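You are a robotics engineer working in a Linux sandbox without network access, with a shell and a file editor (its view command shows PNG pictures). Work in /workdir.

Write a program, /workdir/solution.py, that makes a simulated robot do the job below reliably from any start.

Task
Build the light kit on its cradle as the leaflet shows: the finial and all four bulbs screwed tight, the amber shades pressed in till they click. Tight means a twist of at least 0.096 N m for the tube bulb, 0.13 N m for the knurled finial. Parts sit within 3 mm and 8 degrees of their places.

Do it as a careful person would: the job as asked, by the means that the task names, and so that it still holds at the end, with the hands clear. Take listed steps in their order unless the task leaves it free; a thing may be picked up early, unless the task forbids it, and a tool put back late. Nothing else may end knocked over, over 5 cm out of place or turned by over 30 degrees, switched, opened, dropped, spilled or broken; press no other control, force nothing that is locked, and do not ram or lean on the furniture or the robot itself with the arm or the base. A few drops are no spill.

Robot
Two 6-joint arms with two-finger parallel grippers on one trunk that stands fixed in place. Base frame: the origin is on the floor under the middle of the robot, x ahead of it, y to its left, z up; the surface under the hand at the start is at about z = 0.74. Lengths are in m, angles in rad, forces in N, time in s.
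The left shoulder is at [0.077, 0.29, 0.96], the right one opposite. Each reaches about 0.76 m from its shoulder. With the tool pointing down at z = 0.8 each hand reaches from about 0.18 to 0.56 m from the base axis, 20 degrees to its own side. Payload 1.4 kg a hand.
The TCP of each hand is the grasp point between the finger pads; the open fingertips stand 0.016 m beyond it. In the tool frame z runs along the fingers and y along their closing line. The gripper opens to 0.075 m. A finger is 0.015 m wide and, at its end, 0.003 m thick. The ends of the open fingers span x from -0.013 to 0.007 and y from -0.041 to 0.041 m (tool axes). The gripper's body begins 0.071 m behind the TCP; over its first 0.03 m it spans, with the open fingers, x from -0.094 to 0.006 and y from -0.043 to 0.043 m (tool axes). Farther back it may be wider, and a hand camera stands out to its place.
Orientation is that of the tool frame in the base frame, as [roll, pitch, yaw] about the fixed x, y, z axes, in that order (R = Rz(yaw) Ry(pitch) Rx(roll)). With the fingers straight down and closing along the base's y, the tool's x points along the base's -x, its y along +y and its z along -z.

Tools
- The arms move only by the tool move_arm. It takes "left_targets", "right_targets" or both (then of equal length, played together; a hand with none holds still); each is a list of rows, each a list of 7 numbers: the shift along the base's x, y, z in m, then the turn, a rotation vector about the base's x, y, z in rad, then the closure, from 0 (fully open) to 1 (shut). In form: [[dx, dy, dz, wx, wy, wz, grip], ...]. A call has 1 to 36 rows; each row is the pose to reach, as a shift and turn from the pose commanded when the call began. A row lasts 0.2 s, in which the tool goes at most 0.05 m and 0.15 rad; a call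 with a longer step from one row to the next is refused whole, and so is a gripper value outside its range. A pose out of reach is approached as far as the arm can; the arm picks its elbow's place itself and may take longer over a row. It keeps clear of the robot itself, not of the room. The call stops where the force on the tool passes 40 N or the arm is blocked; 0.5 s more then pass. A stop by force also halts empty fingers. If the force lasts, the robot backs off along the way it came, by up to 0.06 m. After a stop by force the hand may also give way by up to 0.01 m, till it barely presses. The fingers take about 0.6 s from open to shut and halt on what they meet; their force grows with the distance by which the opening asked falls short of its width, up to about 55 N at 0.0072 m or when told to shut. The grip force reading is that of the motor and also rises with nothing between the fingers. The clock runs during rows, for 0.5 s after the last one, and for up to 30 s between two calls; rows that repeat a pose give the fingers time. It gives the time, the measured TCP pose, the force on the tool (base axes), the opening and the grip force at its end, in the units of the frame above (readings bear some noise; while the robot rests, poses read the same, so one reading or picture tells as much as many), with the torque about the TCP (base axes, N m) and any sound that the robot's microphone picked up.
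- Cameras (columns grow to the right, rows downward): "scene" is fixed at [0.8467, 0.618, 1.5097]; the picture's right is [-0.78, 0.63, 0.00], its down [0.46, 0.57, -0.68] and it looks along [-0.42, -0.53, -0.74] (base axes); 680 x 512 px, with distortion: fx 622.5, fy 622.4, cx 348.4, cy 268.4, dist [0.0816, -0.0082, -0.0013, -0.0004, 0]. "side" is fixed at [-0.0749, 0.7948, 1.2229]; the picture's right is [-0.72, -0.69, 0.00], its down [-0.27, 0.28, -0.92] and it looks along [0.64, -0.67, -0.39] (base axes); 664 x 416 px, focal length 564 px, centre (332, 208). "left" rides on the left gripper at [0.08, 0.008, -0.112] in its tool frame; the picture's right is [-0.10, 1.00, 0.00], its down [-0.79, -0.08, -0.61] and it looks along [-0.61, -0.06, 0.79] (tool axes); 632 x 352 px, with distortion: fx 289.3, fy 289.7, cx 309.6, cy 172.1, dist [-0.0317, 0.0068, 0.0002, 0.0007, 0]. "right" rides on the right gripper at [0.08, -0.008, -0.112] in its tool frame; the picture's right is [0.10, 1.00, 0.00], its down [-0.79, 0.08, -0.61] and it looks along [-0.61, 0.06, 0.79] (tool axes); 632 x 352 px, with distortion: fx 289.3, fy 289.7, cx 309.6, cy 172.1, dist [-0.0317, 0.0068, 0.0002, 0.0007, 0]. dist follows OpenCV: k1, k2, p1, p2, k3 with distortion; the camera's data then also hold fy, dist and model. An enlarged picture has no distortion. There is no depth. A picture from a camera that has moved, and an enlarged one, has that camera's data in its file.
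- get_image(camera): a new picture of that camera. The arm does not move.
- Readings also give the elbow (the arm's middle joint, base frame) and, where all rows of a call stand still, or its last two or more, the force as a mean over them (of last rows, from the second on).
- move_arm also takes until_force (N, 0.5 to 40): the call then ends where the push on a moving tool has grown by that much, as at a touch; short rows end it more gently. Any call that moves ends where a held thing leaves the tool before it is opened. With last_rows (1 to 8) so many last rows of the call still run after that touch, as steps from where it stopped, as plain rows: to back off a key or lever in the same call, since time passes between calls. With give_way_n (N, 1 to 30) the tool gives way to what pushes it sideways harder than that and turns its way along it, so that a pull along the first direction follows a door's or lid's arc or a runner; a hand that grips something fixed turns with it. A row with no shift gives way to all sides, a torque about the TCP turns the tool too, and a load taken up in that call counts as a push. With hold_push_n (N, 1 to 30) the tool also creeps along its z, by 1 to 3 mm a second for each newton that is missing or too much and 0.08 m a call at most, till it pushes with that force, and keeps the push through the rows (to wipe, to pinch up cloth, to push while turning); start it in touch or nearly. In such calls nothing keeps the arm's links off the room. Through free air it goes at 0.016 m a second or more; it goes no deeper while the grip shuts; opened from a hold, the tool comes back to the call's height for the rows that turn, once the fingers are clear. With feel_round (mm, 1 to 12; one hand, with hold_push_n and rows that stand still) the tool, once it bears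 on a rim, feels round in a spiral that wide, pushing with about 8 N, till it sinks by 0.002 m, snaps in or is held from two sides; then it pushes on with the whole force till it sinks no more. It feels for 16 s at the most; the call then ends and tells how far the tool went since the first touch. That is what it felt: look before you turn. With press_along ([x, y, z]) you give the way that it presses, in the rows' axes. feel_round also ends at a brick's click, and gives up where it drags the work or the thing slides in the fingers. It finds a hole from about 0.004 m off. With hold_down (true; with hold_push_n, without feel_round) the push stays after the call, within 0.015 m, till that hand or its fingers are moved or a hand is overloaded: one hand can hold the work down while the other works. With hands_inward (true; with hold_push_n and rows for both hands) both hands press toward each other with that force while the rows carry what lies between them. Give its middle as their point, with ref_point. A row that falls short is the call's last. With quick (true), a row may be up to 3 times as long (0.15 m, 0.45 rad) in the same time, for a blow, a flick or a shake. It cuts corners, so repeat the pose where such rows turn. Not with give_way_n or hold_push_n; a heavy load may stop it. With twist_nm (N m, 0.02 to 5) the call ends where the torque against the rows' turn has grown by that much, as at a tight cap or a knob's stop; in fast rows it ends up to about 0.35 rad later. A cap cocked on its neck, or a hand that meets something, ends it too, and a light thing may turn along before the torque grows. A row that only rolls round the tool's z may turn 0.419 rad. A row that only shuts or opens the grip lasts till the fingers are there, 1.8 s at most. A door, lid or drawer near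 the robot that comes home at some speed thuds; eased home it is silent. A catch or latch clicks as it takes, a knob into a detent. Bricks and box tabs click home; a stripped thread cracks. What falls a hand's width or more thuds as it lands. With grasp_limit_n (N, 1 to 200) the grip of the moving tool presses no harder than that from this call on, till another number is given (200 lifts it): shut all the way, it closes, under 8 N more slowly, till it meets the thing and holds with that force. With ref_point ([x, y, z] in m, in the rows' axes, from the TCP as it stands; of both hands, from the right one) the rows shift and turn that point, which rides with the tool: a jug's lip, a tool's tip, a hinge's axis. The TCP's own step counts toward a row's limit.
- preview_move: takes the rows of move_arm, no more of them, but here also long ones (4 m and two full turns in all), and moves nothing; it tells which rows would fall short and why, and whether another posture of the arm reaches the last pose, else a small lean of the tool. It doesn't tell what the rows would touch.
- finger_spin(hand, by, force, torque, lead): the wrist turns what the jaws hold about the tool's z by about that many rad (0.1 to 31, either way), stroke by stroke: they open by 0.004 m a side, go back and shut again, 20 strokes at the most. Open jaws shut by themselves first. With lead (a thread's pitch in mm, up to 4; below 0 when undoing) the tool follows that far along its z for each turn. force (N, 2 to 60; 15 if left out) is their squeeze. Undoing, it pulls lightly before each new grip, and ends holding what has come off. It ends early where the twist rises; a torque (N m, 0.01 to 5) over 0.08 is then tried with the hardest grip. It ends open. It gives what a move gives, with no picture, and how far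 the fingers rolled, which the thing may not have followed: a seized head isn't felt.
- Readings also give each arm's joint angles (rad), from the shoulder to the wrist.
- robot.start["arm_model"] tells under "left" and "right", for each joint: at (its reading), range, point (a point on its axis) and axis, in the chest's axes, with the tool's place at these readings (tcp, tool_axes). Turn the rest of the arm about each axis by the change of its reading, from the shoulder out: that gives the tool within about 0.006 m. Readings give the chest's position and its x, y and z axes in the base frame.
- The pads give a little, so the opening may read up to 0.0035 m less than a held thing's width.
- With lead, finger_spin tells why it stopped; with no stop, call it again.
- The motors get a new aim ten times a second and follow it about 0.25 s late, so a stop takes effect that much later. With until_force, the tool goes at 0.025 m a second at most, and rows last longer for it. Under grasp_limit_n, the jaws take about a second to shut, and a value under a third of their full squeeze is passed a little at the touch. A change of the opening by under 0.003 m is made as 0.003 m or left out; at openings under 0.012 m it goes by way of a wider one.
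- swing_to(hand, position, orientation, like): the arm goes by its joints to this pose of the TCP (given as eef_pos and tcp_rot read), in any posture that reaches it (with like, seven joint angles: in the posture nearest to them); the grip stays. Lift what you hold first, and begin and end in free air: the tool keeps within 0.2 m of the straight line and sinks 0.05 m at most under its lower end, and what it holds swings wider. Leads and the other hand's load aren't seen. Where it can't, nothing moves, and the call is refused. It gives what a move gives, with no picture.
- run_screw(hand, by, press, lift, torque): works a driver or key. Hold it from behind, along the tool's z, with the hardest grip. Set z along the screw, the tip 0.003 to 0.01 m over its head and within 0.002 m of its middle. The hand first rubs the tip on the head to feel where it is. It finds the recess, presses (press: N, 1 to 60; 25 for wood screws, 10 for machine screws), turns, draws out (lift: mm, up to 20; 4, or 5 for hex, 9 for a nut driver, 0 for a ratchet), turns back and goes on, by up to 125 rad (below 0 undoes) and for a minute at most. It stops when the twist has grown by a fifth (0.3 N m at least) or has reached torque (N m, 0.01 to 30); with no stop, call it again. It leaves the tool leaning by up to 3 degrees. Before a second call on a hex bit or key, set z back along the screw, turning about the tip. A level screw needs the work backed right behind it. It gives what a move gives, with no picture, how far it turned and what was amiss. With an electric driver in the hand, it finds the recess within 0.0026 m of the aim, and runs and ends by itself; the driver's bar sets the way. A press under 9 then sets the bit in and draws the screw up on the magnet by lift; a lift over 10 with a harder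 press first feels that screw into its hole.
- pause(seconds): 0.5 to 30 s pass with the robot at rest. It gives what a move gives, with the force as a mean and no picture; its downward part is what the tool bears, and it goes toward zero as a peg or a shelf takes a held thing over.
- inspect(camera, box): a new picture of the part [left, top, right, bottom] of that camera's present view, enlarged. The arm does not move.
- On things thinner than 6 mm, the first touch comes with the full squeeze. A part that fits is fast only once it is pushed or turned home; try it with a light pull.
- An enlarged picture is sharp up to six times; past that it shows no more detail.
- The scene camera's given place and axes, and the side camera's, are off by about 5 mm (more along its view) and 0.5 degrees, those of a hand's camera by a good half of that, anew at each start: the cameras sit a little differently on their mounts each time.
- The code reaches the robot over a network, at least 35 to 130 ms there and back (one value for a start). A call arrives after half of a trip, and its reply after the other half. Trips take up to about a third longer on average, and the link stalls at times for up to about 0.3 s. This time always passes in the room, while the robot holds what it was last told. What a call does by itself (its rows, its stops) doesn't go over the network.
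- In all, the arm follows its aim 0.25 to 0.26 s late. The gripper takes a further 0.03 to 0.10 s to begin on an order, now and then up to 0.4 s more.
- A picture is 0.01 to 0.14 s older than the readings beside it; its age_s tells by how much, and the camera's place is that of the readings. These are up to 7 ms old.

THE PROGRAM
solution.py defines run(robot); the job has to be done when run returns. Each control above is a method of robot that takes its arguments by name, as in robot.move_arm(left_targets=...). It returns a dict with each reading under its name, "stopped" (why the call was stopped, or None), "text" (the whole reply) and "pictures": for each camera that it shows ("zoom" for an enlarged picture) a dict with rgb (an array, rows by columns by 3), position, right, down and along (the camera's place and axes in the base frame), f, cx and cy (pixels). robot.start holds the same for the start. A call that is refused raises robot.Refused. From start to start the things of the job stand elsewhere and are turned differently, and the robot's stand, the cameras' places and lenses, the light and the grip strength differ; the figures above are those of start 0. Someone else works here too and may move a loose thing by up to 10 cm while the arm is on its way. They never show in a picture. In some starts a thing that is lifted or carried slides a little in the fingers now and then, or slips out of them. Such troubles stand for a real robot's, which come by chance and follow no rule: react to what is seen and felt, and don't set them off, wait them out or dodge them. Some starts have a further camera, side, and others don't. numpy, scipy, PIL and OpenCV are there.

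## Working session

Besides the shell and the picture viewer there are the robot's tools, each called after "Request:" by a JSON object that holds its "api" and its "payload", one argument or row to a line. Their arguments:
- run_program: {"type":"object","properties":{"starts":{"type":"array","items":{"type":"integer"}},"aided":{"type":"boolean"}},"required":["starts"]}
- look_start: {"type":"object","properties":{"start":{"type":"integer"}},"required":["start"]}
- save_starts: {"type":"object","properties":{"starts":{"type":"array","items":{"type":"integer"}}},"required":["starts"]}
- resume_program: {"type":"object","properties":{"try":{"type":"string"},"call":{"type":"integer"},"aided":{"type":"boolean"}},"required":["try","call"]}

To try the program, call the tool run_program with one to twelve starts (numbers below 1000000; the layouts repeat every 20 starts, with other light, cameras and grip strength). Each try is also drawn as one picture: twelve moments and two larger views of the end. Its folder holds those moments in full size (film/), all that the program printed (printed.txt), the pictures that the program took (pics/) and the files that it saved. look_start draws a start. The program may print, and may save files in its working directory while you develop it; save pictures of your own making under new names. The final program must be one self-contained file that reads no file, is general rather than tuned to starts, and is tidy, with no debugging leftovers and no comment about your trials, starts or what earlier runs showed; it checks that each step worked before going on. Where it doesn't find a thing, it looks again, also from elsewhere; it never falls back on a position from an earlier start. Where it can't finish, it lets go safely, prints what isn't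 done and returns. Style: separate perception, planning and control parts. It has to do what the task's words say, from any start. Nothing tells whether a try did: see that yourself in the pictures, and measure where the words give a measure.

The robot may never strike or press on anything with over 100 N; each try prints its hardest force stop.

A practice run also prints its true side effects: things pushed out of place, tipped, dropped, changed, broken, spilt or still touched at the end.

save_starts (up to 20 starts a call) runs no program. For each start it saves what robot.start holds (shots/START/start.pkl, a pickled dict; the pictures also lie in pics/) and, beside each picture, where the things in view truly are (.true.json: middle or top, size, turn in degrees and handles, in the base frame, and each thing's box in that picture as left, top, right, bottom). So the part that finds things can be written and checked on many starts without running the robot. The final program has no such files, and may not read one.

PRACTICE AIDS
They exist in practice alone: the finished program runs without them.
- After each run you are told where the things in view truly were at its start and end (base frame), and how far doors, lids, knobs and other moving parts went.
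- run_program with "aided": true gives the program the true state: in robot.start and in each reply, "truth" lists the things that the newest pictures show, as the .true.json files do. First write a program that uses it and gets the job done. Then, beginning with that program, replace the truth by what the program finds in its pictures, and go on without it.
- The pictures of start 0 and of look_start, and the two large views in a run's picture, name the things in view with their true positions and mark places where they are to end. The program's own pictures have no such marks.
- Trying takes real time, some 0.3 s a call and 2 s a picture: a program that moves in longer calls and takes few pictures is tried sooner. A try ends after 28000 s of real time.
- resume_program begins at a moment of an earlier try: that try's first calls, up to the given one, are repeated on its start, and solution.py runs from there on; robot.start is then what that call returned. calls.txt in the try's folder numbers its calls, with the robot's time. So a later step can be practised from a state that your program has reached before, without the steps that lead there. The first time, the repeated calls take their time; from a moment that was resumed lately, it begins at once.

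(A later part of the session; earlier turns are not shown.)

```bash
cd /workdir/dev; cat s4_belief.py
```

```text
# ============================================================================
# Perception: what the program believes about the kit, the parts and the arms
# ============================================================================
# All poses from here on are in the kit's frame, in which the board's top is z = 0.


def spread(shift_mm, turn_degrees):
    """Standard deviations of a pose; each argument is one number or three."""
    return np.r_[np.broadcast_to(shift_mm, 3) * MM, np.broadcast_to(turn_degrees, 3) * DEG]


class Belief:
    """The joint covariance of small corrections to a set of frames."""

    def __init__(self):
        self.frames, self.cov = [], np.zeros((0, 0))

    def enrol(self, frame, sigma):
        self.frames.append(frame)
        self.cov = block_diag(self.cov, np.diag(np.square(sigma)))
        return np.arange(len(self.cov) - len(sigma), len(self.cov))

    def fade(self, slot, sigma, kept=0.0):
        """Forgets all but the share `kept` of what is known about some corrections."""
        self.cov[slot] *= kept
        self.cov[:, slot] *= kept
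        self.loosen(slot, sigma * np.sqrt(1 - kept ** 2))

    def loosen(self, slot, sigma):
        self.cov[slot, slot] += np.square(sigma)

    def refresh(self):
        for frame in self.frames:
            frame.refresh()

    def correct(self, step):
        for frame in self.frames:
            frame.correct(step[frame.slot])
            frame.refresh()


class Frame:
    """An uncertain pose within a parent frame; its corrections turn it about the point `pivot`."""

    def __init__(self, belief, parent, local, sigma, pivot=(0, 0, 0)):
        self.belief, self.parent, self.local, self.pivot = belief, parent, local, pivot
        self.slot = belief.enrol(self, sigma)
        self.refresh()

    @property
    def above(self):
        return np.eye(4) if self.parent is None else self.parent.pose

    def refresh(self):
        self.pose = self.above @ self.local

    def correct(self, step):
        self.local = shifted(hinge(carry(self.local, self.pivot), step[3:]) @ self.local, step[:3])

    def own_twists(self):
        return twist_map(self.above[:3, :3], carry(self.pose, self.pivot))

    def twists(self):
        """How the frame moves with each of the belief's corrections."""
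        result = np.zeros((6, len(self.belief.cov))) if self.parent is None else self.parent.twists()
        result[:, self.slot] = self.own_twists()
        return result

    def put(self, at, sigma, parent=None, pivot=(0, 0, 0)):
        """Starts afresh from the pose `at`."""
        self.parent, self.pivot = parent, pivot
        self.local = inv(self.above) @ at
        self.belief.fade(self.slot, sigma)
        self.belief.refresh()


class Thing(Frame, Solid):
    """A solid whose pose is estimated. `support` is the share of its outline that the last look confirmed."""

    def __init__(self, belief, kind, at, sigma):
        Solid.__init__(self, kind, at)
        Frame.__init__(self, belief, None, at, sigma)
        self.support, self.mounted = np.nan, False


class BoardFrame(Frame, Board):
    """The board, which may lie a little off its usual place under the kit."""


class Joints(Frame):
    """The tool's pose as the motors read it, corrected for each joint's offset, sag, play and drift."""
    PLAY = 0.004
    DRIFT = np.array([1.0, 1.0, 1.0, 2.0, 2.0, 2.0]) * 0.001
    SAG = np.array([0, 0, 0, 0.012, 0.025, 0])

    def __init__(self, belief, parent, linkage):
        self.linkage, self.angles, self.slack = linkage, linkage.rest, np.zeros(6)
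        self.reading, self.terms = linkage.home, np.zeros((4, 6))
        self.terms[1] = self.SAG
        self.factors = np.array([np.ones(6), linkage.loads(self.angles), self.slack, np.ones(6)])
        sigma = np.r_[np.full(6, 0.025), 0.002 + self.SAG / 2, np.full(6, 0.002), self.DRIFT]
        super().__init__(belief, parent, linkage.home, sigma)

    @property
    def errors(self):
        return (self.factors * self.terms).sum(0)

    def read(self, angles, reading):
        travel, self.angles, self.reading = angles - self.angles, angles, reading
        self.slack = np.clip(self.slack + 2 * travel / self.PLAY, -1, 1)
        self.factors[1:3] = self.linkage.loads(angles), self.slack
        kept = 0.97 * np.exp(-np.abs(travel).sum())
        self.terms[3] *= kept
        self.belief.fade(self.slot[-6:], self.DRIFT, kept)
        self.belief.refresh()

    def refresh(self):
        true, self.points, self.axes = self.linkage.forward(self.angles + self.errors)
        self.local = true @ inv(self.linkage.forward(self.angles)[0]) @ self.reading
        super().refresh()

    def correct(self, step):
        self.terms += step.reshape(4, 6)

    def own_twists(self):
        screws = twist_map(self.above[:3, :3], self.above[:3, 3]) @ np.c_[np.cross(self.points, self.axes), self.axes].T
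        return np.hstack([screws * factor for factor in self.factors])


def read_tool(reply, name):
    return pose(Rotation.from_euler("xyz", reply[name + "_tcp_rot"]).as_matrix(), reply[name + "_eef_pos"])


class Arm:
    """Where an arm's fingers and its camera truly are."""

    def __init__(self, belief, base, name, start):
        chest = pose(nearest_rotation(np.array(start["chest axes"]).T), start["chest position"])
        self.name, self.linkage = name, Linkage(start["arm_model"][name], chest)
        self.given_mount = inv(read_tool(start, name)) @ View(start["pictures"][name]).pose
        self.foot = Frame(belief, base, np.eye(4), spread(5, 0.9), self.linkage.points[0])
        self.joints = Joints(belief, self.foot, self.linkage)
        self.tool = Frame(belief, self.joints, np.eye(4), spread(3, 2.5))
        self.camera = Frame(belief, self.tool, self.given_mount, spread(4, 0.3))
        self.read(start)

    def read(self, reply):
        self.opening = reply[self.name + "_grip_width"]
        self.joints.read(np.array(reply[self.name + "_joint angles"])[Linkage.JOINTS], read_tool(reply, self.name))

    def read_view(self, view):
        self.joints.read(self.joints.angles, view.pose @ inv(self.given_mount))

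    def lose_faith(self):
        """Becomes less sure of what has been learnt about the arm's joints."""
        self.foot.belief.loosen(self.foot.slot, spread(2, 0.3))
        self.foot.belief.loosen(self.joints.slot, np.outer([0.005, 0, 0, 0.015], [1, 1, 1, 2, 2, 2]).ravel())

    @property
    def shoulder(self):
        return carry(self.foot.pose, self.linkage.points[0])

    def angles_for(self, tools):
        """The joint readings at a stack of true tool poses, leaving out sag; and the elbow's bend."""
        angles, bend = self.linkage.inverse(inv(self.foot.pose) @ tools @ inv(self.tool.local))
        return angles - self.joints.terms[0], bend - self.joints.terms[0, 2]

    def commands_for(self, tools, forces):
        """The poses to command so that the soft arm stands at true tool poses while forces act on the tool."""
        offsets, sag = self.joints.terms[:2]
        commands = []
        for tool, force, angles in zip(tools, forces, self.angles_for(tools)[0]):
            give = sag * self.linkage.loads(angles) + \
                (sag + 1 / Linkage.STIFFNESS) * self.linkage.torques(angles, force @ self.foot.pose[:3, :3])
            error = self.linkage.forward(angles + offsets)[0] @ inv(self.linkage.forward(angles - give)[0])
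            commands.append(inv(self.foot.pose @ error) @ tool @ inv(self.tool.local))
        return commands


@dataclass
class Sight:
    """A view, the frame of its camera, some bodies, and a function that predicts their outline in it."""
    view: View
    camera: Frame
    bodies: list
    predict: callable


def match_outline(sight, cov, narrowing):
    """Finds the edges near one sight's outline.

    Gives, for each body seen: the body, its twists against the camera, the information
    matrix and vector about that twist, and how well each of its points was confirmed.
    """
    view = sight.view
    view.pose = sight.camera.pose
    outline = sight.predict(view)
    if not len(outline):
        return []
    pull = view.pull(outline.points, outline.normals)
    lever, f = np.c_[pull, np.cross(outline.points, pull)], view.f[0]
    twists = {k: sight.bodies[k].twists() - sight.camera.twists() for k in np.unique(outline.owner)}
    doubt = np.zeros(len(outline))
    for k, twist in twists.items():
        own = outline.owner == k
        doubt[own] = np.sqrt(((lever[own] @ (twist @ cov @ twist.T)) * lever[own]).sum(1))
    tolerance = 1 + 0.2 * MM * norm(pull)
    reach = np.maximum(np.minimum(3 * doubt, 0.048 * f) * narrowing, 2 * tolerance)
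    offset, weight = find_edges(view, outline, np.minimum(reach, 16))
    confirmed = np.minimum(2 * weight, 1) * (np.abs(offset) < reach / 2)
    weight = 0.4 * weight * (reach <= 16) / (1 + (4 * offset / reach) ** 2)
    matches = []
    for k, twist in twists.items():
        own = outline.owner == k
        weighted = lever[own].T * weight[own] * np.clip(5 * confirmed[own].mean() - 0.75, 0, 1)
        middle = outline.points[own].mean(0)
        misfit = twist_map(np.eye(3), middle) @ np.c_[np.diag(spread(0.12, 0.2)), np.r_[0.003 * (middle - view.eye), 0, 0, 0]]
        soften = np.linalg.inv(np.eye(6) + weighted @ lever[own] @ misfit @ misfit.T)
        matches.append((sight.bodies[k], twist, soften @ weighted @ lever[own], soften @ weighted @ offset[own],
                        confirmed[own]))
    return matches


def fit(belief, sights, rounds=8):
    """Corrects the belief till the outlines lie on the pictures' edges; tells how well each body was confirmed."""
    prior, total = np.linalg.inv(belief.cov), np.zeros(len(belief.cov))
    for narrowing in np.geomspace(1, 0.1, rounds):
        information, vector, confirmed = prior.copy(), -prior @ total, {}
        for sight in sights:
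            for body, twist, matrix, pull, marks in match_outline(sight, belief.cov, narrowing):
                used = np.flatnonzero(twist.any(0))
                information[np.ix_(used, used)] += twist[:, used].T @ matrix @ twist[:, used]
                vector += twist.T @ pull
                confirmed[body] = np.r_[confirmed.get(body, []), marks]
        step = np.linalg.solve(information, vector)
        belief.correct(step)
        total += step
    cov = np.linalg.inv(information)
    belief.cov = (cov + cov.T) / 2
    return confirmed


def snap(belief, sight, lose_faith):
    """Where the outline's place in the picture is too uncertain for `fit`, moves it as a whole onto the best edges.

    The sight's first body stands for all of them. Calls `lose_faith` first if they lie much farther off than expected.
    """
    view = sight.view
    view.pose = sight.camera.pose
    outline = sight.predict(view)
    if len(outline) < 15:
        return
    point = outline.points[norm(outline.pixels - outline.pixels.mean(0)).argmin()]
    pull = view.pull(np.array([point, point]), np.eye(2))
    lever = np.c_[pull, np.cross(point, pull)] @ (sight.bodies[0].twists() - sight.camera.twists())
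    doubt = lever @ belief.cov @ lever.T
    shift = best_shift(view, outline, doubt)
    DEV.snapped(shift, doubt)  # DEV
    if shift @ np.linalg.solve(doubt + 4 * np.eye(2), shift) > 9:
        lose_faith()
        doubt = lever @ belief.cov @ lever.T
    if np.trace(doubt) > 3 ** 2:
        belief.correct(belief.cov @ lever.T @ np.linalg.solve(doubt + np.eye(2), shift))


KIT = [("body", 0 * UP), ("stud", 0 * UP)] + [("socket", spot) for spot in SOCKET_SPOTS]


class Scene:
    """The kit, its parts and the two arms, kept up to date from readings and pictures."""
    FIXED = spread(0.05, 0.05)
    AHEAD = np.array([0.5, 0, 0.74 - TABLE])    # the frame's origin in the base frame, till the kit is found

    def __init__(self, robot):
        self.robot, self.belief = robot, Belief()
        self.base = Frame(self.belief, None, pose(p=-self.AHEAD), self.FIXED)
        self.arms = {name: Arm(self.belief, self.base, name, robot.start) for name in ("left", "right")}
        self.board = BoardFrame(self.belief, None, np.eye(4), spread((0.5, 0.5, 0.05), (0.02, 0.02, 0.1)))
        self.things = []
        self.lost = []      # spots near which a part went missing

    def add(self, kind, at, sigma):
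        self.things.append(Thing(self.belief, kind, at, sigma))
        return self.things[-1]

    def forget(self, part):
        if part in self.things:
            self.things.remove(part)
            self.lost += [part.middle * (1, 1, 0)] * (part.kind in PARTS)

    def loose(self, kind):
        return [thing for thing in self.things if thing.kind == kind and not thing.mounted]

    def attach(self, arm, part, height):
        """Lets a part ride with the fingers, which have centred it at some height above its foot."""
        local, pivot = inv(arm.tool.pose) @ part.pose, UP * height
        local = hinge(carry(local, pivot), between(local[:3, 2], unit(local[:3, 2] * (1, 0, 1)))) @ local
        local = shifted(local, -carry(local, pivot) * (0, 1, 0))
        part.put(arm.tool.pose @ local, spread((0.7, 0.4, 0.7), (0.4, 1.5, 0.4)), arm.tool, pivot)

    def without(self, part):
        return [thing for thing in self.things if thing is not part]

    def missing(self):
        """The kinds of which not all parts are accounted for."""
        return [kind for kind, count in PARTS.items() if sum(thing.kind == kind for thing in self.things) < count]

    def read(self, reply):
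        for arm in self.arms.values():
            arm.read(reply)

    def hidden(self, view, points):
        return np.any([hand_cover(arm.tool.pose, arm.opening)(view, points) for arm in self.arms.values()], 0)

    def picture(self, arm, box=None):
        reply = self.robot.get_image(camera=arm.name) if box is None else \
            self.robot.inspect(camera=arm.name, box=[int(side) for side in box])
        view = View(next(iter(reply["pictures"].values())))
        view.call = self.robot.calls  # DEV
        arm.read_view(view)
        view.pose = arm.camera.pose
        return view

    def close_up(self, arm, view, points):
        """An enlarged picture of the part of `view` that shows some points."""
        pixels = view.project(points)
        half = np.clip((np.ptp(pixels, axis=0) / view.size).max() * 0.7, 0.1, 0.5) * view.size
        middle = np.clip((pixels.min(0) + pixels.max(0)) / 2, half, view.size - half)
        return self.picture(arm, np.r_[middle - half, middle + half])

    def sight(self, arm, view, bodies):
        return Sight(view, arm.camera, bodies,
                     lambda seen: predict_outline(seen, bodies, self.things, self.board, self.hidden))

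    def rate(self, view, solid, motions, others, slack=0.5 * MM):
        """How well a view shows a solid, up to 1, after each of a stack of motions; about 0.08 is mere chance."""
        blur = max(1.5, slack * view.f[0] / norm(solid.middle - view.eye))
        strides = np.round((carry(motions, solid.middle) - solid.middle) / (9 * MM)) * 9 * MM
        hits, points = np.zeros((2, len(motions)))
        for stride in np.unique(strides, axis=0):
            own, near = (strides == stride).all(1), Solid(solid.kind, shifted(solid.pose, stride))
            outline = predict_outline(view, [near], others + [near], self.board, self.hidden, spacing=4.0)
            hits[own], points[own] = sharpness(view, outline, motions[own] @ pose(p=-stride), blur, solid.shape.clear)
        return 0.08 + (hits - 0.08 * points) / (points.max() + 10)

    def track(self, view, part, motions):
        """Moves a part by the one of some motions after which the view shows it clearly better, if there is one."""
        travel = norm(carry(motions, part.points) - part.points).mean(1)
        scores = self.rate(view, part, motions, self.without(part)) - travel - 0.3 * norm(rotvec(motions[:, :3, :3]))
        DEV.sought(part, scores, travel < 1.5 * MM, motions)  # DEV
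        if scores.max() > scores[travel < 1.5 * MM].max() + 0.03:
            part.put(motions[scores.argmax()] @ part.pose, spread(1.2, 1.5), part.parent, part.pivot)

    def align(self, arm, views, part=None):
        """Fits everything to some views that were taken from one place."""
        sights = [self.sight(arm, view, [self.board] + self.things) for view in views]
        confirmed = fit(self.belief, sights)
        for thing in self.things:
            marks = confirmed.get(thing, [])
            thing.support = np.mean(marks) if len(marks) >= 15 else np.nan
        DEV.looked(self, arm, sights, confirmed, part)  # DEV
        for view in views:
            view.pose = arm.camera.pose

    def in_view(self, view, solid, others):
        """The share of a solid's outline that a view can show."""
        whole = predict_outline(view, [solid], [solid], self.board, margin=-2000)
        return len(predict_outline(view, [solid], others + [solid], self.board, self.hidden)) / max(len(whole), 1)

    def look(self, arm, part=None, motions=None):
        """Fits everything to a new picture, and to an enlarged one of a part, which may have made one of `motions`."""
        views = [self.picture(arm)]
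        standing = [thing for thing in self.things if not thing.parent]
        snap(self.belief, self.sight(arm, views[0], [self.board] + standing), arm.lose_faith)
        views[0].pose = arm.camera.pose
        if motions is not None:
            self.track(views[0], part, motions)
        if part is not None:
            views.append(self.close_up(arm, views[0], part.points))
        self.align(arm, views, part)
        return views[0]

    def audit(self, arm, view):
        """Forgets the loose things that the last look didn't confirm and an enlarged picture doesn't show either."""
        for thing in [t for t in self.things if t.support < 0.15 and not (t.mounted or t.parent)]:
            if self.in_view(view, thing, self.without(thing)) > 0.6:
                seen = self.close_up(arm, view, thing.points)
                score = self.rate(seen, thing, shifts_within(3 * MM, 0.5 * MM), self.without(thing)).max()
                DEV.say('audit', thing.kind, thing.foot * 1000, 'sup %.2f score %.2f' % (thing.support, score))  # DEV
                if score < 0.14:
                    self.forget(thing)

    def look_at_loose(self, arm, part):
        """Looks at a loose part, which may have been nudged; tells whether it is there."""
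        self.belief.loosen(part.slot, spread((0.5, 0.5, 0.1), 0.1 if part.upright else 1))
        self.audit(arm, self.look(arm, part, shifts_within(8 * MM, MM)))
        return part in self.things and not part.support < 0.2

    def look_at_mounted(self, arm, part):
        """Looks at a part on the kit, which may sit higher or lower than thought; tells whether it is there."""
        self.belief.loosen(part.slot, spread((0.1, 0.1, 0.5), 0.1))
        self.look(arm, part, pose(p=np.outer(np.arange(-8, 30, 0.5) * MM, UP)))
        return not part.support < 0.2

    def look_at_held(self, arm, part):
        """Looks at a part between the fingers, which may have slid or tipped there."""
        tool = arm.tool.pose
        self.belief.loosen(part.slot, spread((0.4, 0.1, 0.4), (0.1, 0.6, 0.1)))
        self.look(arm, part, np.array([hinge(tool[:3, 3], tool[:3, 1] * tilt * DEG) @ pose(p=-UP * slide * MM)
                                       for tilt in range(-18, 19, 2) for slide in range(-6, 33)]))

    def look_at_fingers(self, arm):
        """Finds out more about where the hand's camera sits against its fingers."""
        view = self.picture(arm)
        tips = carry(arm.tool.pose, np.array([(0, -45, 16), (0, 45, 16), (-35, 0, -24)]) * MM)
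        sights = [Sight(seen, arm.camera, [arm.tool], lambda v: finger_outline(v, arm.tool.pose, arm.opening))
                  for seen in (view, self.close_up(arm, view, tips))]
        fit(self.belief, sights)

    def find_kit(self, arm):
        """Looks for the kit and, if it is in view, makes its frame that of the scene."""
        view = self.picture(arm)
        mask = open_parts(view, [], self.hidden)
        bodies, scores = scan(view, mask, mask, "body", [np.eye(4)], ((-0.25, -0.6), (0.3, 0.6)), lambda spots: 0)
        best, kit, shifts = 0, None, shifts_within(30 * MM, 3 * MM)
        for yaw in np.arange(-45, 45, 3) * DEG:
            guess = bodies[scores.argmax()] @ pose(turn(yaw * UP))
            solids = [Solid(kind, guess @ pose(p=spot)) for kind, spot in KIT]
            fits = likeness(view, predict_outline(view, solids, solids, Board(guess), spacing=6.0), shifts, 2.5, mask)
            if fits.max() > best:
                best, kit = fits.max(), shifts[fits.argmax()] @ guess
        DEV.say('kit', scores.max(), best, kit[:3, 3] + self.AHEAD, rotvec(kit[:3, :3]) / DEG)  # DEV
        if best < 0.15:
            return False
        self.base.put(inv(kit) @ self.base.pose, spread((25, 25, 8), (0.3, 0.3, 4)), pivot=kit[:3, 3] + self.AHEAD)
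        kit_things = [self.add(kind, pose(p=spot), self.FIXED) for kind, spot in KIT]
        for thing in kit_things:
            thing.mounted = True
        self.look(arm)
        self.look(arm, kit_things[0])
        if np.nanmean([0] + [thing.support for thing in kit_things]) > 0.3:
            return True
        self.things = []
        self.base.put(pose(p=-self.AHEAD), self.FIXED)
        return False

    @staticmethod
    def has_room(spot, radius, solids):
        """Whether a circle on the ground is free of the lower parts of some solids."""
        for solid in solids:
            rings = carry(solid.pose, np.outer(np.linspace(0, solid.shape.height, 5), UP))
            if (norm((rings - spot)[:, :2]) < radius + solid.shape.radius)[rings[:, 2] < 0.035].any():
                return False
        return True

    def refine(self, view, guess, fallen):
        """The solid that a view shows best near a guess, at the same level; and how well the view shows it."""
        chance, level = np.random.default_rng(0), guess.shape.lowest(guess.pose)
        for size in (1, 0.7, 0.4, 0.2) if fallen else (1, 0.3):
            twists = size * spread((2.5, 2.5, 0), (3 if guess.upright else 6) * fallen) * chance.normal(size=(300, 6))
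            twists[0] = 0
            motions = shifted(hinge(guess.middle, twists[:, 3:]), twists[:, :3])
            motions = shifted(motions, np.outer(level - guess.shape.lowest(motions @ guess.pose), UP))
            scores = self.rate(view, guess, motions, self.things, 2 * MM * size)
            guess = Solid(guess.kind, motions[scores.argmax()] @ guess.pose)
        outline = predict_outline(view, [guess], self.things + [guess], self.board, self.hidden)
        colours = likeness(view, outline, np.eye(4)[None], max(1.5, MM * view.f[0] / norm(guess.middle - view.eye)))[0]
        DEV.say('   rival', guess.kind, (guess.foot * 1000).round(), guess.axis, '%.2f %.2f' % (scores.max(), colours))  # DEV
        return guess, scores.max() + colours

    def confirm(self, arm, view, guesses, fallen):
        """Takes an enlarged picture of some rival guesses; if it bears one out, adds that part to the scene."""
        seen = self.close_up(arm, view, np.vstack([guess.points for guess in guesses]))
        guess, score = max((self.refine(seen, guess, fallen) for guess in guesses), key=lambda result: result[1])
        if score < 0.33:
            return False
        known, stand, spot = list(self.things), None, guess.middle * (1, 1, 0)
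        if guess.kind in STANDS and not fallen and self.has_room(spot, 0, self.loose(STANDS[guess.kind])):
            stand = self.add(STANDS[guess.kind], pose(p=spot), spread((3, 3, 0.1), 0.1))
        part = self.add(guess.kind, guess.pose, self.FIXED)
        if guess.axis[2] > np.cos(6 * DEG):
            part.put(pose(p=spot + UP * guess.shape.lowest(guess.pose)), spread((3, 3, 0.5), 0.1))
        else:
            part.put(guess.pose, spread((3, 3, 1), 3), pivot=UP * guess.shape.height / 2)
        self.align(arm, [seen], part)
        DEV.tell('   fitted', part)  # DEV
        if stand:
            stand.put(pose(p=part.foot * (1, 1, 0)), spread((1, 1, 0.1), 0.1))
        if not part.support > 0.45:
            self.things = known
        return part in self.things

    def discover(self, arm, fallen, hints):
        """Adds the missing parts that the camera sees: on the ground, where they may have `fallen`, or as some hints."""
        view = self.look(arm)
        self.audit(arm, view)
        for hint in hints:
            if hint.kind in self.missing() and self.rate(view, hint, shifts_within(2 * MM, MM), self.things).max() > 0.14:
                self.confirm(arm, view, [hint], fallen)
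        mask = open_parts(view, self.things, self.hidden)
        strange, region = strange_parts(view, self.board, mask), GROUND if fallen else (BOARD.min(0), BOARD.max(0))
        guesses = Guesses({kind: scan(view, mask, strange, kind, rest_poses(kind, fallen), region, self.board.level)
                           for kind in self.missing()})
        refuted = 0
        while refuted < 6 and (rivals := guesses.rivals(view, self.missing())):
            obstacles = [thing for thing in self.things if thing.kind not in STANDS.values()]
            possible = [guess for guess in rivals if self.has_room(guess.middle, 0.3 * guess.shape.radius, obstacles)
                        and self.in_view(view, guess, self.things) > (0.4 if fallen else 0.6)]
            DEV.say('rivals', len(rivals), len(possible), '%.2f' % guesses.scores.max())  # DEV
            if possible and possible[0] is rivals[0] and self.confirm(arm, view, possible, fallen):
                guesses.explain(view, open_parts(view, self.things[-1:], self.hidden))
                guesses.drop(self.things[-1])
            else:
                refuted += rivals[0] in possible
                for guess in possible if rivals[0] in possible else rivals[:1]:
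                    guesses.drop(guess)
```

```bash
cd /workdir/dev; cat s5_plan.py
```

```text
# ============================================================================
# Planning
# ============================================================================


@dataclass
class Grip:
    """How a kind of part is held."""
    heights: tuple      # mm above its foot at which the pads may meet it, the best first
    floor: float        # mm above its foot under which the fingers stay
    force: float        # N


GRIPS = dict(cap=Grip((5, 3), 1.5, 20), neck=Grip((13,), 3, 18), finial=Grip((9,), 1.5, 60), cup=Grip((8, 4.5), 1.5, 18),
             sleeve=Grip((24, 12), 16, 15), bulb=Grip((46, 58, 35), 25, 20), shade=Grip((78, 65), 30, 45))
FINGER_ROOM = 7 * MM
THREADS = dict(finial=(1.33 * MM, 0.13), bulb=(2.55 * MM, 0.096))     # pitch, and the twist in N m that is tight
ANGLES = np.arange(-180, 180, 5) * DEG


@dataclass(eq=False)
class Place:
    """Where a part belongs."""
    name: str
    kind: str
    home: np.ndarray        # the part's pose when it is home
    rest: float             # height at which its foot comes to rest, before it is screwed or pressed home
    entries: np.ndarray     # heights at which its foot has to go over or into something
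    part: Thing = None      # the part that sits there

    @property
    def foot(self):
        return self.home[:3, 3]

    def at(self, height):
        return shifted(self.home, UP * (height - self.foot[2]))


def leaflet():
    """The places in the order in which they are filled; far sockets first, since the hand reaches over the near ones."""
    centre = {"": 0 * UP}
    sockets = dict(zip(("far right ", "far left ", "near right ", "near left "), SOCKET_SPOTS))
    return [Place(name + kind, kind, pose(p=spot + UP * home * MM), rest * MM, np.array(entries) * MM)
            for kind, spots, home, rest, entries in (
                ("cap", centre, 52, 52, [97.5]), ("neck", centre, 66, 66, [97.5]), ("finial", centre, 88, 95.5, [97.5]),
                ("cup", sockets, 46, 46, [83.8]), ("sleeve", sockets, 48.2, 48.2, [83.8]),
                ("bulb", sockets, 69, 76.2, [83.8]), ("shade", sockets, 48, 49.2, [146, 59]))
            for name, spot in spots.items()]


def spare_place(kind, at):
    """A place on the board; a part that stands there may have to go onto its stand."""
    stand = SHAPES[STANDS[kind]].height if kind in STANDS and at[2, 2] > 0.9 else -1
    return Place("board", kind, at, at[2, 3], np.array([max(at[2, 3], stand)]))


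@dataclass(frozen=True)
class Hold:
    """How the fingers hold a part: at a height above its foot, and leaning from its axis by an angle."""
    kind: str
    height: float
    lean: float

    def setback(self):
        """How far the TCP stays behind that point, so that the fingertips keep off what the part rests on."""
        axes, shape = hand_axes(0, self.lean), SHAPES[self.kind]
        tips = np.array([(7, 0, 16), (-9, 0, 16)]) * MM @ axes.T
        rests = ((-UP, self.height - GRIPS[self.kind].floor * MM, 0.45), (UP, shape.height - self.height - 1.5 * MM, 0.6),
                 (np.array([np.sign(self.lean), 0, 0]), shape.radius - 1.5 * MM, 0.7))
        return max([0] + [((tips @ down).max() - room) / (down @ axes[:, 2])
                          for down, room, least in rests if down @ axes[:, 2] > least])

    def tool(self, at, spin):
        """The tool's pose about a part at a pose, turned by an angle, or each of several, round the part's axis."""
        axes = hand_axes(spin, self.lean)
        return at @ pose(axes, UP * self.height - axes[..., 2] * self.setback)

    def carrying(self, part, at, spin):
        """The tool's pose that brings the part between its fingers, as it is seen to sit there, to a pose."""
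        axes = self.tool(at, spin)[:3, :3]
        axes = turn(between(axes @ part.local[:3, 2], at[:3, 2])) @ axes
        return pose(axes, at[:3, 3] - axes @ part.local[:3, 3])

    def rise(self, at):
        """How far over its grip the hand waits while it looks at a part at a pose."""
        return Solid(self.kind, at).points[:, 2].max() - carry(at, UP * self.height)[2] + 30 * MM


def open_width(kind):
    return min(2 * (SHAPES[kind].radius + FINGER_ROOM), 0.075)


def wire_points(corners, spacing):
    """Points along the lines between all pairs of corners."""
    return np.vstack([np.linspace(a, b, 2 + int(norm(b - a) / spacing)) for a, b in itertools.combinations(corners, 2)])


def hand_points(opening):
    """Points that stand for the hand, its camera and the wrist, in tool axes."""
    fingers = [wire_points(on_finger(block, side, opening), spacing * MM)
               for block, spacing in zip(FINGER_BLOCKS, (6, 15)) for side in (-1, 1)]
    camera = np.array(list(itertools.product((66, 102), (-24, 24), (-134, -98)))) * MM
    stick = np.array(list(itertools.product((-10, 70), (-14, 14), (-108,)))) * MM
    palm = np.array(list(itertools.product((-94, 7), (-45, 45), (-71,)))) * MM
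    return np.vstack(fingers + [wire_points(corners, 12 * MM) for corners in (camera, stick, palm)])


class Relief:
    """How high things stand over each spot of the table, with their sides pushed out by a margin."""
    CORNER, CELLS = np.array([-0.55, -0.85]), (900, 1700)

    def __init__(self, solids, margin):
        x, y = (self.CORNER[k] + np.arange(self.CELLS[k]) * MM for k in (0, 1))
        self.top = np.full(self.CELLS, TABLE, np.float32)
        (near, right), (far, left) = BOARD.min(0) - margin, BOARD.max(0) + margin
        self.top[np.ix_((x > near) & (x < far), (y > right) & (y < left))] = 0
        self.top[:, (y < right - 0.04) | (y > left + 0.08)] = 0.04
        leaflet = x - (BOARD[:, 0].max() + 0.015 - margin)
        self.top = np.maximum(self.top, np.where(leaflet > 0, np.minimum(0.02 + 2.5 * leaflet, 0.3), TABLE)[:, None],
                              dtype=np.float32)
        discs = []
        for solid in solids:
            r, z = solid.shape.r, solid.shape.z
            share = np.linspace(0, len(r) - 1, 1 + (len(r) - 1) * (1 if solid.upright else 6))
            for radius, height in zip(*(np.interp(share, np.arange(len(r)), values) for values in (r, z))):
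                centre = solid.foot + solid.axis * height
                discs.append((centre[2] + radius * norm(solid.axis[:2]), *centre[:2], radius + margin))
        for top, *centre, radius in sorted(discs):
            cv2.circle(self.top, self.cell(np.array(centre))[::-1].tolist(), round(radius / MM), top, -1)

    def cell(self, spots):
        return np.clip(np.round((spots - self.CORNER) / MM).astype(int), 0, np.array(self.CELLS) - 1)

    def headroom(self, tools, points):
        """How far each of a stack of tool poses could sink before one of its points met something."""
        placed = carry(tools, points)
        cell = self.cell(placed[..., :2])
        return (placed[..., 2] - self.top[cell[..., 0], cell[..., 1]]).min(-1)


def joint_room(arm, tools):
    """How far, in rad, the arm stays from its limits and from a stretched elbow at each of a stack of poses."""
    angles, bend = arm.angles_for(tools)
    low, high = arm.linkage.range.T
    return np.minimum(np.minimum(angles - low, high - angles).min(1), (bend - 0.4) / 2)


def within_limits(arm, tools):
    """A stack of poses, each turned about its TCP as far as is needed to keep the joints off their ends."""
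    low, high = arm.linkage.range.T
    tools = np.array(tools)
    for _ in range(5):
        angles = arm.angles_for(tools)[0]
        excess = angles - np.clip(angles, low + 0.05, high - 0.05)
        for k in np.flatnonzero(excess.any(1)):
            axes = arm.linkage.forward(angles[k])[2] @ arm.foot.pose[:3, :3].T
            tools[k] = moved(tools[k], np.r_[0, 0, 0, -0.6 * excess[k] @ axes])
    return tools


class Room:
    """Tells where a hand that is opened for some kind of part fits in between solids."""

    def __init__(self, kind, solids, margin):
        self.tight, self.wide = Relief(solids, margin), Relief(solids, 10 * MM)
        self.points = hand_points(open_width(kind))
        self.bulk = self.points[self.points[:, 2] < -0.045]

    def costs(self, tools):
        """For a stack of tool poses: from 0 (plenty of room) to 1 (hardly any); inf where the hand doesn't fit."""
        costs = np.where(self.tight.headroom(tools, self.bulk) > 4 * MM, 0.0, np.inf)
        tools, ok = tools[costs == 0], costs == 0
        costs[ok] = np.where(self.tight.headroom(tools, self.points) > 0.5 * MM,
                             np.clip(1 - self.wide.headroom(tools, self.bulk) / (10 * MM), 0, 1), np.inf)
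        return costs


class Site:
    """A pose in which a part is taken or set down; `rise` is how far the hand has to go up to get clear of it."""

    def __init__(self, at, room, rise=None):
        self.at, self.room, self.rise, self.known = at, room, rise, {}

    def costs(self, arm, hold):
        """What it costs to work here with each of ANGLES as the spin; inf where it can't be done."""
        if (arm, hold) not in self.known:
            self.known[arm, hold] = costs = np.full(len(ANGLES), np.inf)
            tools = hold.tool(self.at, ANGLES)
            ok = np.flatnonzero((tools[:, 2, 2] < -np.cos(56 * DEG)) & (np.abs(tools[:, 2, 1]) < 0.3))
            if len(ok):
                costs[ok] = self.strain(arm, tools[ok], self.rise or hold.rise(self.at))
                costs[costs < np.inf] += self.room.costs(tools[costs < np.inf])
        return self.known[arm, hold]

    @staticmethod
    def strain(arm, tools, rise):
        """How awkward each of a stack of tool poses is for an arm."""
        room = np.minimum(joint_room(arm, tools), joint_room(arm, shifted(tools, UP * rise)))
        outward = tools[:, :3, 3] - arm.shoulder
        return np.where(room > 0.08, 5 * np.maximum(0.25 - room, 0) + 0.75 * np.arccos(np.clip(-tools[:, 2, 2], 0, 1)) ** 2
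                        + 10 * tools[:, 2, 1] ** 2 + 0.3 * (yaw_of(tools) - np.arctan2(outward[:, 1], outward[:, 0])) ** 2,
                        np.inf)


def widest_sweep(costs):
    """The ends of the longest run of spins that can all be used."""
    runs = [list(run) for usable, run in itertools.groupby(range(len(ANGLES)), lambda k: costs[k] < np.inf) if usable]
    run = max(runs, key=len)
    return ANGLES[run[0]], ANGLES[run[-1]]


@dataclass
class Transfer:
    """How one arm takes a part and sets it down."""
    cost: float
    arm: Arm
    hold: Hold
    take_spin: float
    put_spin: float
    sweep: tuple


@functools.cache
def holds_for(kind):
    """The ways to hold a kind of part, each with its cost."""
    holds = {Hold(kind, height * MM, lean): 0.5 * rank + 0.5 * (lean < -DEG)
             for rank, height in enumerate(GRIPS[kind].heights) for lean in ANGLES}
    return {hold: cost for hold, cost in holds.items() if hold.setback < 14.5 * MM}


def plan_transfers(arms, kind, source, target, screwed=False):
    """All the ways in which some arms can bring a part from one site to another."""
    tilts = [np.arccos(np.clip(site.at[2, 2], -1, 1)) for site in (source, target)]
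    plans = []
    for arm, (hold, cost) in itertools.product(arms, holds_for(kind).items()):
        if max(abs(abs(hold.lean) - tilt) for tilt in tilts) > 56 * DEG:
            continue
        if (put := target.costs(arm, hold)).min() < np.inf and (take := source.costs(arm, hold)).min() < np.inf:
            sweep = widest_sweep(put)
            if not screwed or np.ptp(sweep) > 33 * DEG:
                cost += take.min() + put.min() + (1.5 / np.ptp(sweep) if screwed else 0)
                plans.append(Transfer(cost, arm, hold, ANGLES[take.argmin()], ANGLES[put.argmin()], sweep))
    return plans


def spare_poses(scene, part, lying):
    """Poses in which a part could be left on the board, those between the arms first."""
    shape, others = part.shape, scene.without(part)
    midway = np.mean([arm.shoulder for arm in scene.arms.values()], 0) + (0.38, 0, 0)
    if part.kind == "bulb" and not lying:
        spots = [thing.foot + UP * HOLDER_FLOOR for thing in others if thing.kind == "holder"]
        spots = [spot for spot in spots if scene.has_room(spot, 0.016, [t for t in others if t.kind != "holder"])]
    else:
        radius = part.bound if lying else shape.radius
        spots = grid(BOARD.min(0) + max(radius, 0.03), BOARD.max(0) - max(radius, 0.03), 0.02 if lying else 0.015)
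        spots = [spot for spot in spots if scene.has_room(spot, radius + 0.014, others)]
    spots = sorted(spots, key=lambda spot: norm(spot - midway))[:80]
    if lying:
        return [shape.resting(spot, np.pi / 2, direction) for spot in spots for direction in ANGLES[::6]]
    return [pose(p=spot) for spot in spots]


def plan_supply(scene, place, active, margin):
    """Which loose part to bring where next to fill a place: the part, the place it goes to, and the transfer; or None.

    A part that can't be brought there in one go is stood on the board first, or laid there the right way round.
    """
    kind, arms, screwed = place.kind, list(scene.arms.values()), place.kind in THREADS
    parts = [part for part in scene.loose(kind) if norm((part.foot - place.foot)[:2]) < 0.03] or scene.loose(kind)
    sources = {part: Site(part.pose, Room(kind, scene.without(part), margin)) for part in parts}
    room = sources[parts[0]].room if len(parts) == 1 else Room(kind, scene.things, margin)
    target = Site(place.at(place.rest), room, place.entries[0] - place.rest + 0.03)
    options = [(plan.cost + 0.3 * (plan.arm is not active) - 3 * norm(part.foot - plan.arm.shoulder), part, place, plan)
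               for part in parts for plan in plan_transfers(arms, kind, sources[part], target, screwed)]
    for part in parts:
        if options or all(sources[part].costs(arm, hold).min() == np.inf for arm in arms for hold in holds_for(kind)):
            continue
        stages = {target: 0.0}
        for lying in (False, True):
            onward = dict(list(stages.items())[:7])
            for at in [] if options else spare_poses(scene, part, lying):
                spare = Site(at, sources[part].room)
                rest = [plan.cost + cost for site, cost in onward.items()
                        for plan in plan_transfers(arms, kind, spare, site, screwed and site is target)]
                if rest:
                    stages[spare] = min(rest) + 1
                    options += [(plan.cost + min(rest), part, spare_place(kind, at), plan)
                                for plan in plan_transfers(arms, kind, sources[part], spare)]
                if len({id(option[2].home) for option in options}) >= 8:
                    break
    return min(options, key=lambda option: option[0])[1:] if options else None


def plan_work(scene, place, active, margin):
    """The best way to grip the part at a place in order to screw or press it home, or None."""
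    at, room = place.at(place.part.foot[2]), Room(place.kind, scene.without(place.part), margin)
    plans = plan_transfers(scene.arms.values(), place.kind, Site(at, room), Site(at, room, 0.01), place.kind in THREADS)
    return min(plans, key=lambda plan: plan.cost + (plan.arm is not active), default=None)


def yaw_of(tool):
    return np.arctan2(-tool[..., 0, 1], tool[..., 1, 1])


def blend(start, goal, shares):
    """Poses between two others; the yaw never passes through the backward direction."""
    yaws = yaw_of(start), yaw_of(goal)
    a, b = (turn(-yaw * UP) @ T[:3, :3] for yaw, T in zip(yaws, (start, goal)))
    shares = np.asarray(shares)[:, None]
    axes = turn((yaws[0] + shares * (yaws[1] - yaws[0])) * UP) @ turn(shares * rotvec(b @ a.T)) @ a
    return pose(axes, start[:3, 3] + shares * (goal[:3, 3] - start[:3, 3]))


def plan_route(start, goal, points, relief):
    """Poses that lead straight up from `start`, in a low arch over a relief, and straight down to `goal`."""
    shares = np.linspace(0, 1, 60)
    route = blend(start, goal, shares)
    needed = route[:, 2, 3] + np.maximum(30 * MM - relief.headroom(route, points), 0)
    corners = np.vstack([np.c_[shares, needed], (0.5, -10)])
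    arch = np.sort(ConvexHull(corners).vertices)[:-1]
    route[:, 2, 3] = np.interp(shares, *corners[arch].T)
    return np.concatenate([[start], route, [goal]])


def lifting_pose(arm, part, goal, points, relief):
    """The pose, at the present height, from which a carried part is best lifted on its way to a goal.

    It is to go as short a way as it can high up, and over spots where it could fall onto something or off the board.
    """
    room = cv2.distanceTransform(np.uint8((relief.top >= 0) & (relief.top < 10 * MM)), cv2.DIST_L2, 3) * MM
    start, here = arm.tool.pose, part.middle * (1, 1, 0)
    there = carry(goal @ inv(start), part.middle) * (1, 1, 0)
    low, rise = part.shape.lowest(part.pose), max(goal[2, 3] - start[2, 3], 0)

    def hazard(a, b):
        cell = relief.cell(np.linspace(a, b, 20)[..., :2])
        return np.clip(1 - room[cell[..., 0], cell[..., 1]] / (2 * part.bound), 0.15, 1).mean(0)

    spots = np.vstack([here, grid(BOARD.min(0) + 0.04, BOARD.max(0) - 0.04, 0.02)])
    risks = low * norm(spots - here) * hazard(here, spots) + (low + rise / 2) * rise * hazard(spots, spots) \
        + 0.3 * (low + rise) * norm(there - spots) * hazard(spots, there)
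    for spot in spots[np.argsort(risks)[:np.count_nonzero(risks < 0.9 * risks[0])]]:
        via = shifted(start, spot - here)
        if joint_room(arm, np.array([via, shifted(via, UP * rise)])).min() > 0.1 and \
                relief.headroom(blend(start, via, np.linspace(0, 1, 20)), points).min() > 15 * MM:
            return via
    return start


def plan_carrying(arm, part, goal, points, relief):
    """Poses that carry a part low to where it is best lifted, up, and over a relief to a goal."""
    via = lifting_pose(arm, part, goal, points, relief)
    lifted = shifted(via, UP * (plan_route(via, goal, points, relief)[:, 2, 3].max() - via[2, 3]))
    return np.concatenate([plan_route(arm.tool.pose, via, points, relief)[:-1], plan_route(lifted, goal, points, relief)])


def pace(route, speed, turning):
    """Poses along a route, one for each row: at most `speed` m and `turning` rad apart, slower at its ends."""
    steps = np.array([gap(a, b) for a, b in zip(route, route[1:])])
    clock = np.r_[0, np.cumsum(np.maximum(norm(steps[:, :3]) / speed, norm(steps[:, 3:]) / turning) + 1e-9)]
    rows = np.arange(int(np.ceil(clock[-1] + 1.5 * min(clock[-1] / 2, 1) ** 2)))
    pushes = np.minimum(np.minimum(rows + 1.5, rows[::-1] + 1.5) / 3, 1)
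    times = np.cumsum(pushes) / pushes.sum() * clock[-1]
    index = np.minimum(np.searchsorted(clock, times) - 1, len(steps) - 1)
    return np.array([moved(route[k], steps[k] * (t - clock[k]) / (clock[k + 1] - clock[k])) for k, t in zip(index, times)])


def short_steps(poses):
    """The poses, with more put in where a step would be too long for one row."""
    result = poses[:1]
    for a, b in zip(poses, poses[1:]):
        step = gap(a, b)
        count = 1 + int(max(norm(step[:3]) / 0.045, norm(step[3:]) / 0.14))
        result += [moved(a, step * (k + 1) / count) for k in range(count)]
    return result


def viewpoint(arm, spot, swing=0.0):
    """A pose, high over everything, from which the hand's camera sees a spot on the ground; or None."""
    outward = spot - arm.shoulder
    for margin, back, lean in itertools.product((0.2, 0.1), (0, 0.05, 0.1, 0.2), np.arange(0, 26, 5) * DEG):
        axes = hand_axes(np.arctan2(outward[1], outward[0]) + swing, lean)
        place = spot - axes @ (-0.07, 0, 0.22) - back * unit(outward * (1, 1, 0))
        tool = pose(axes, np.r_[place[:2], 0.21])
        if joint_room(arm, tool[None])[0] > margin:
            return tool
    return None
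```

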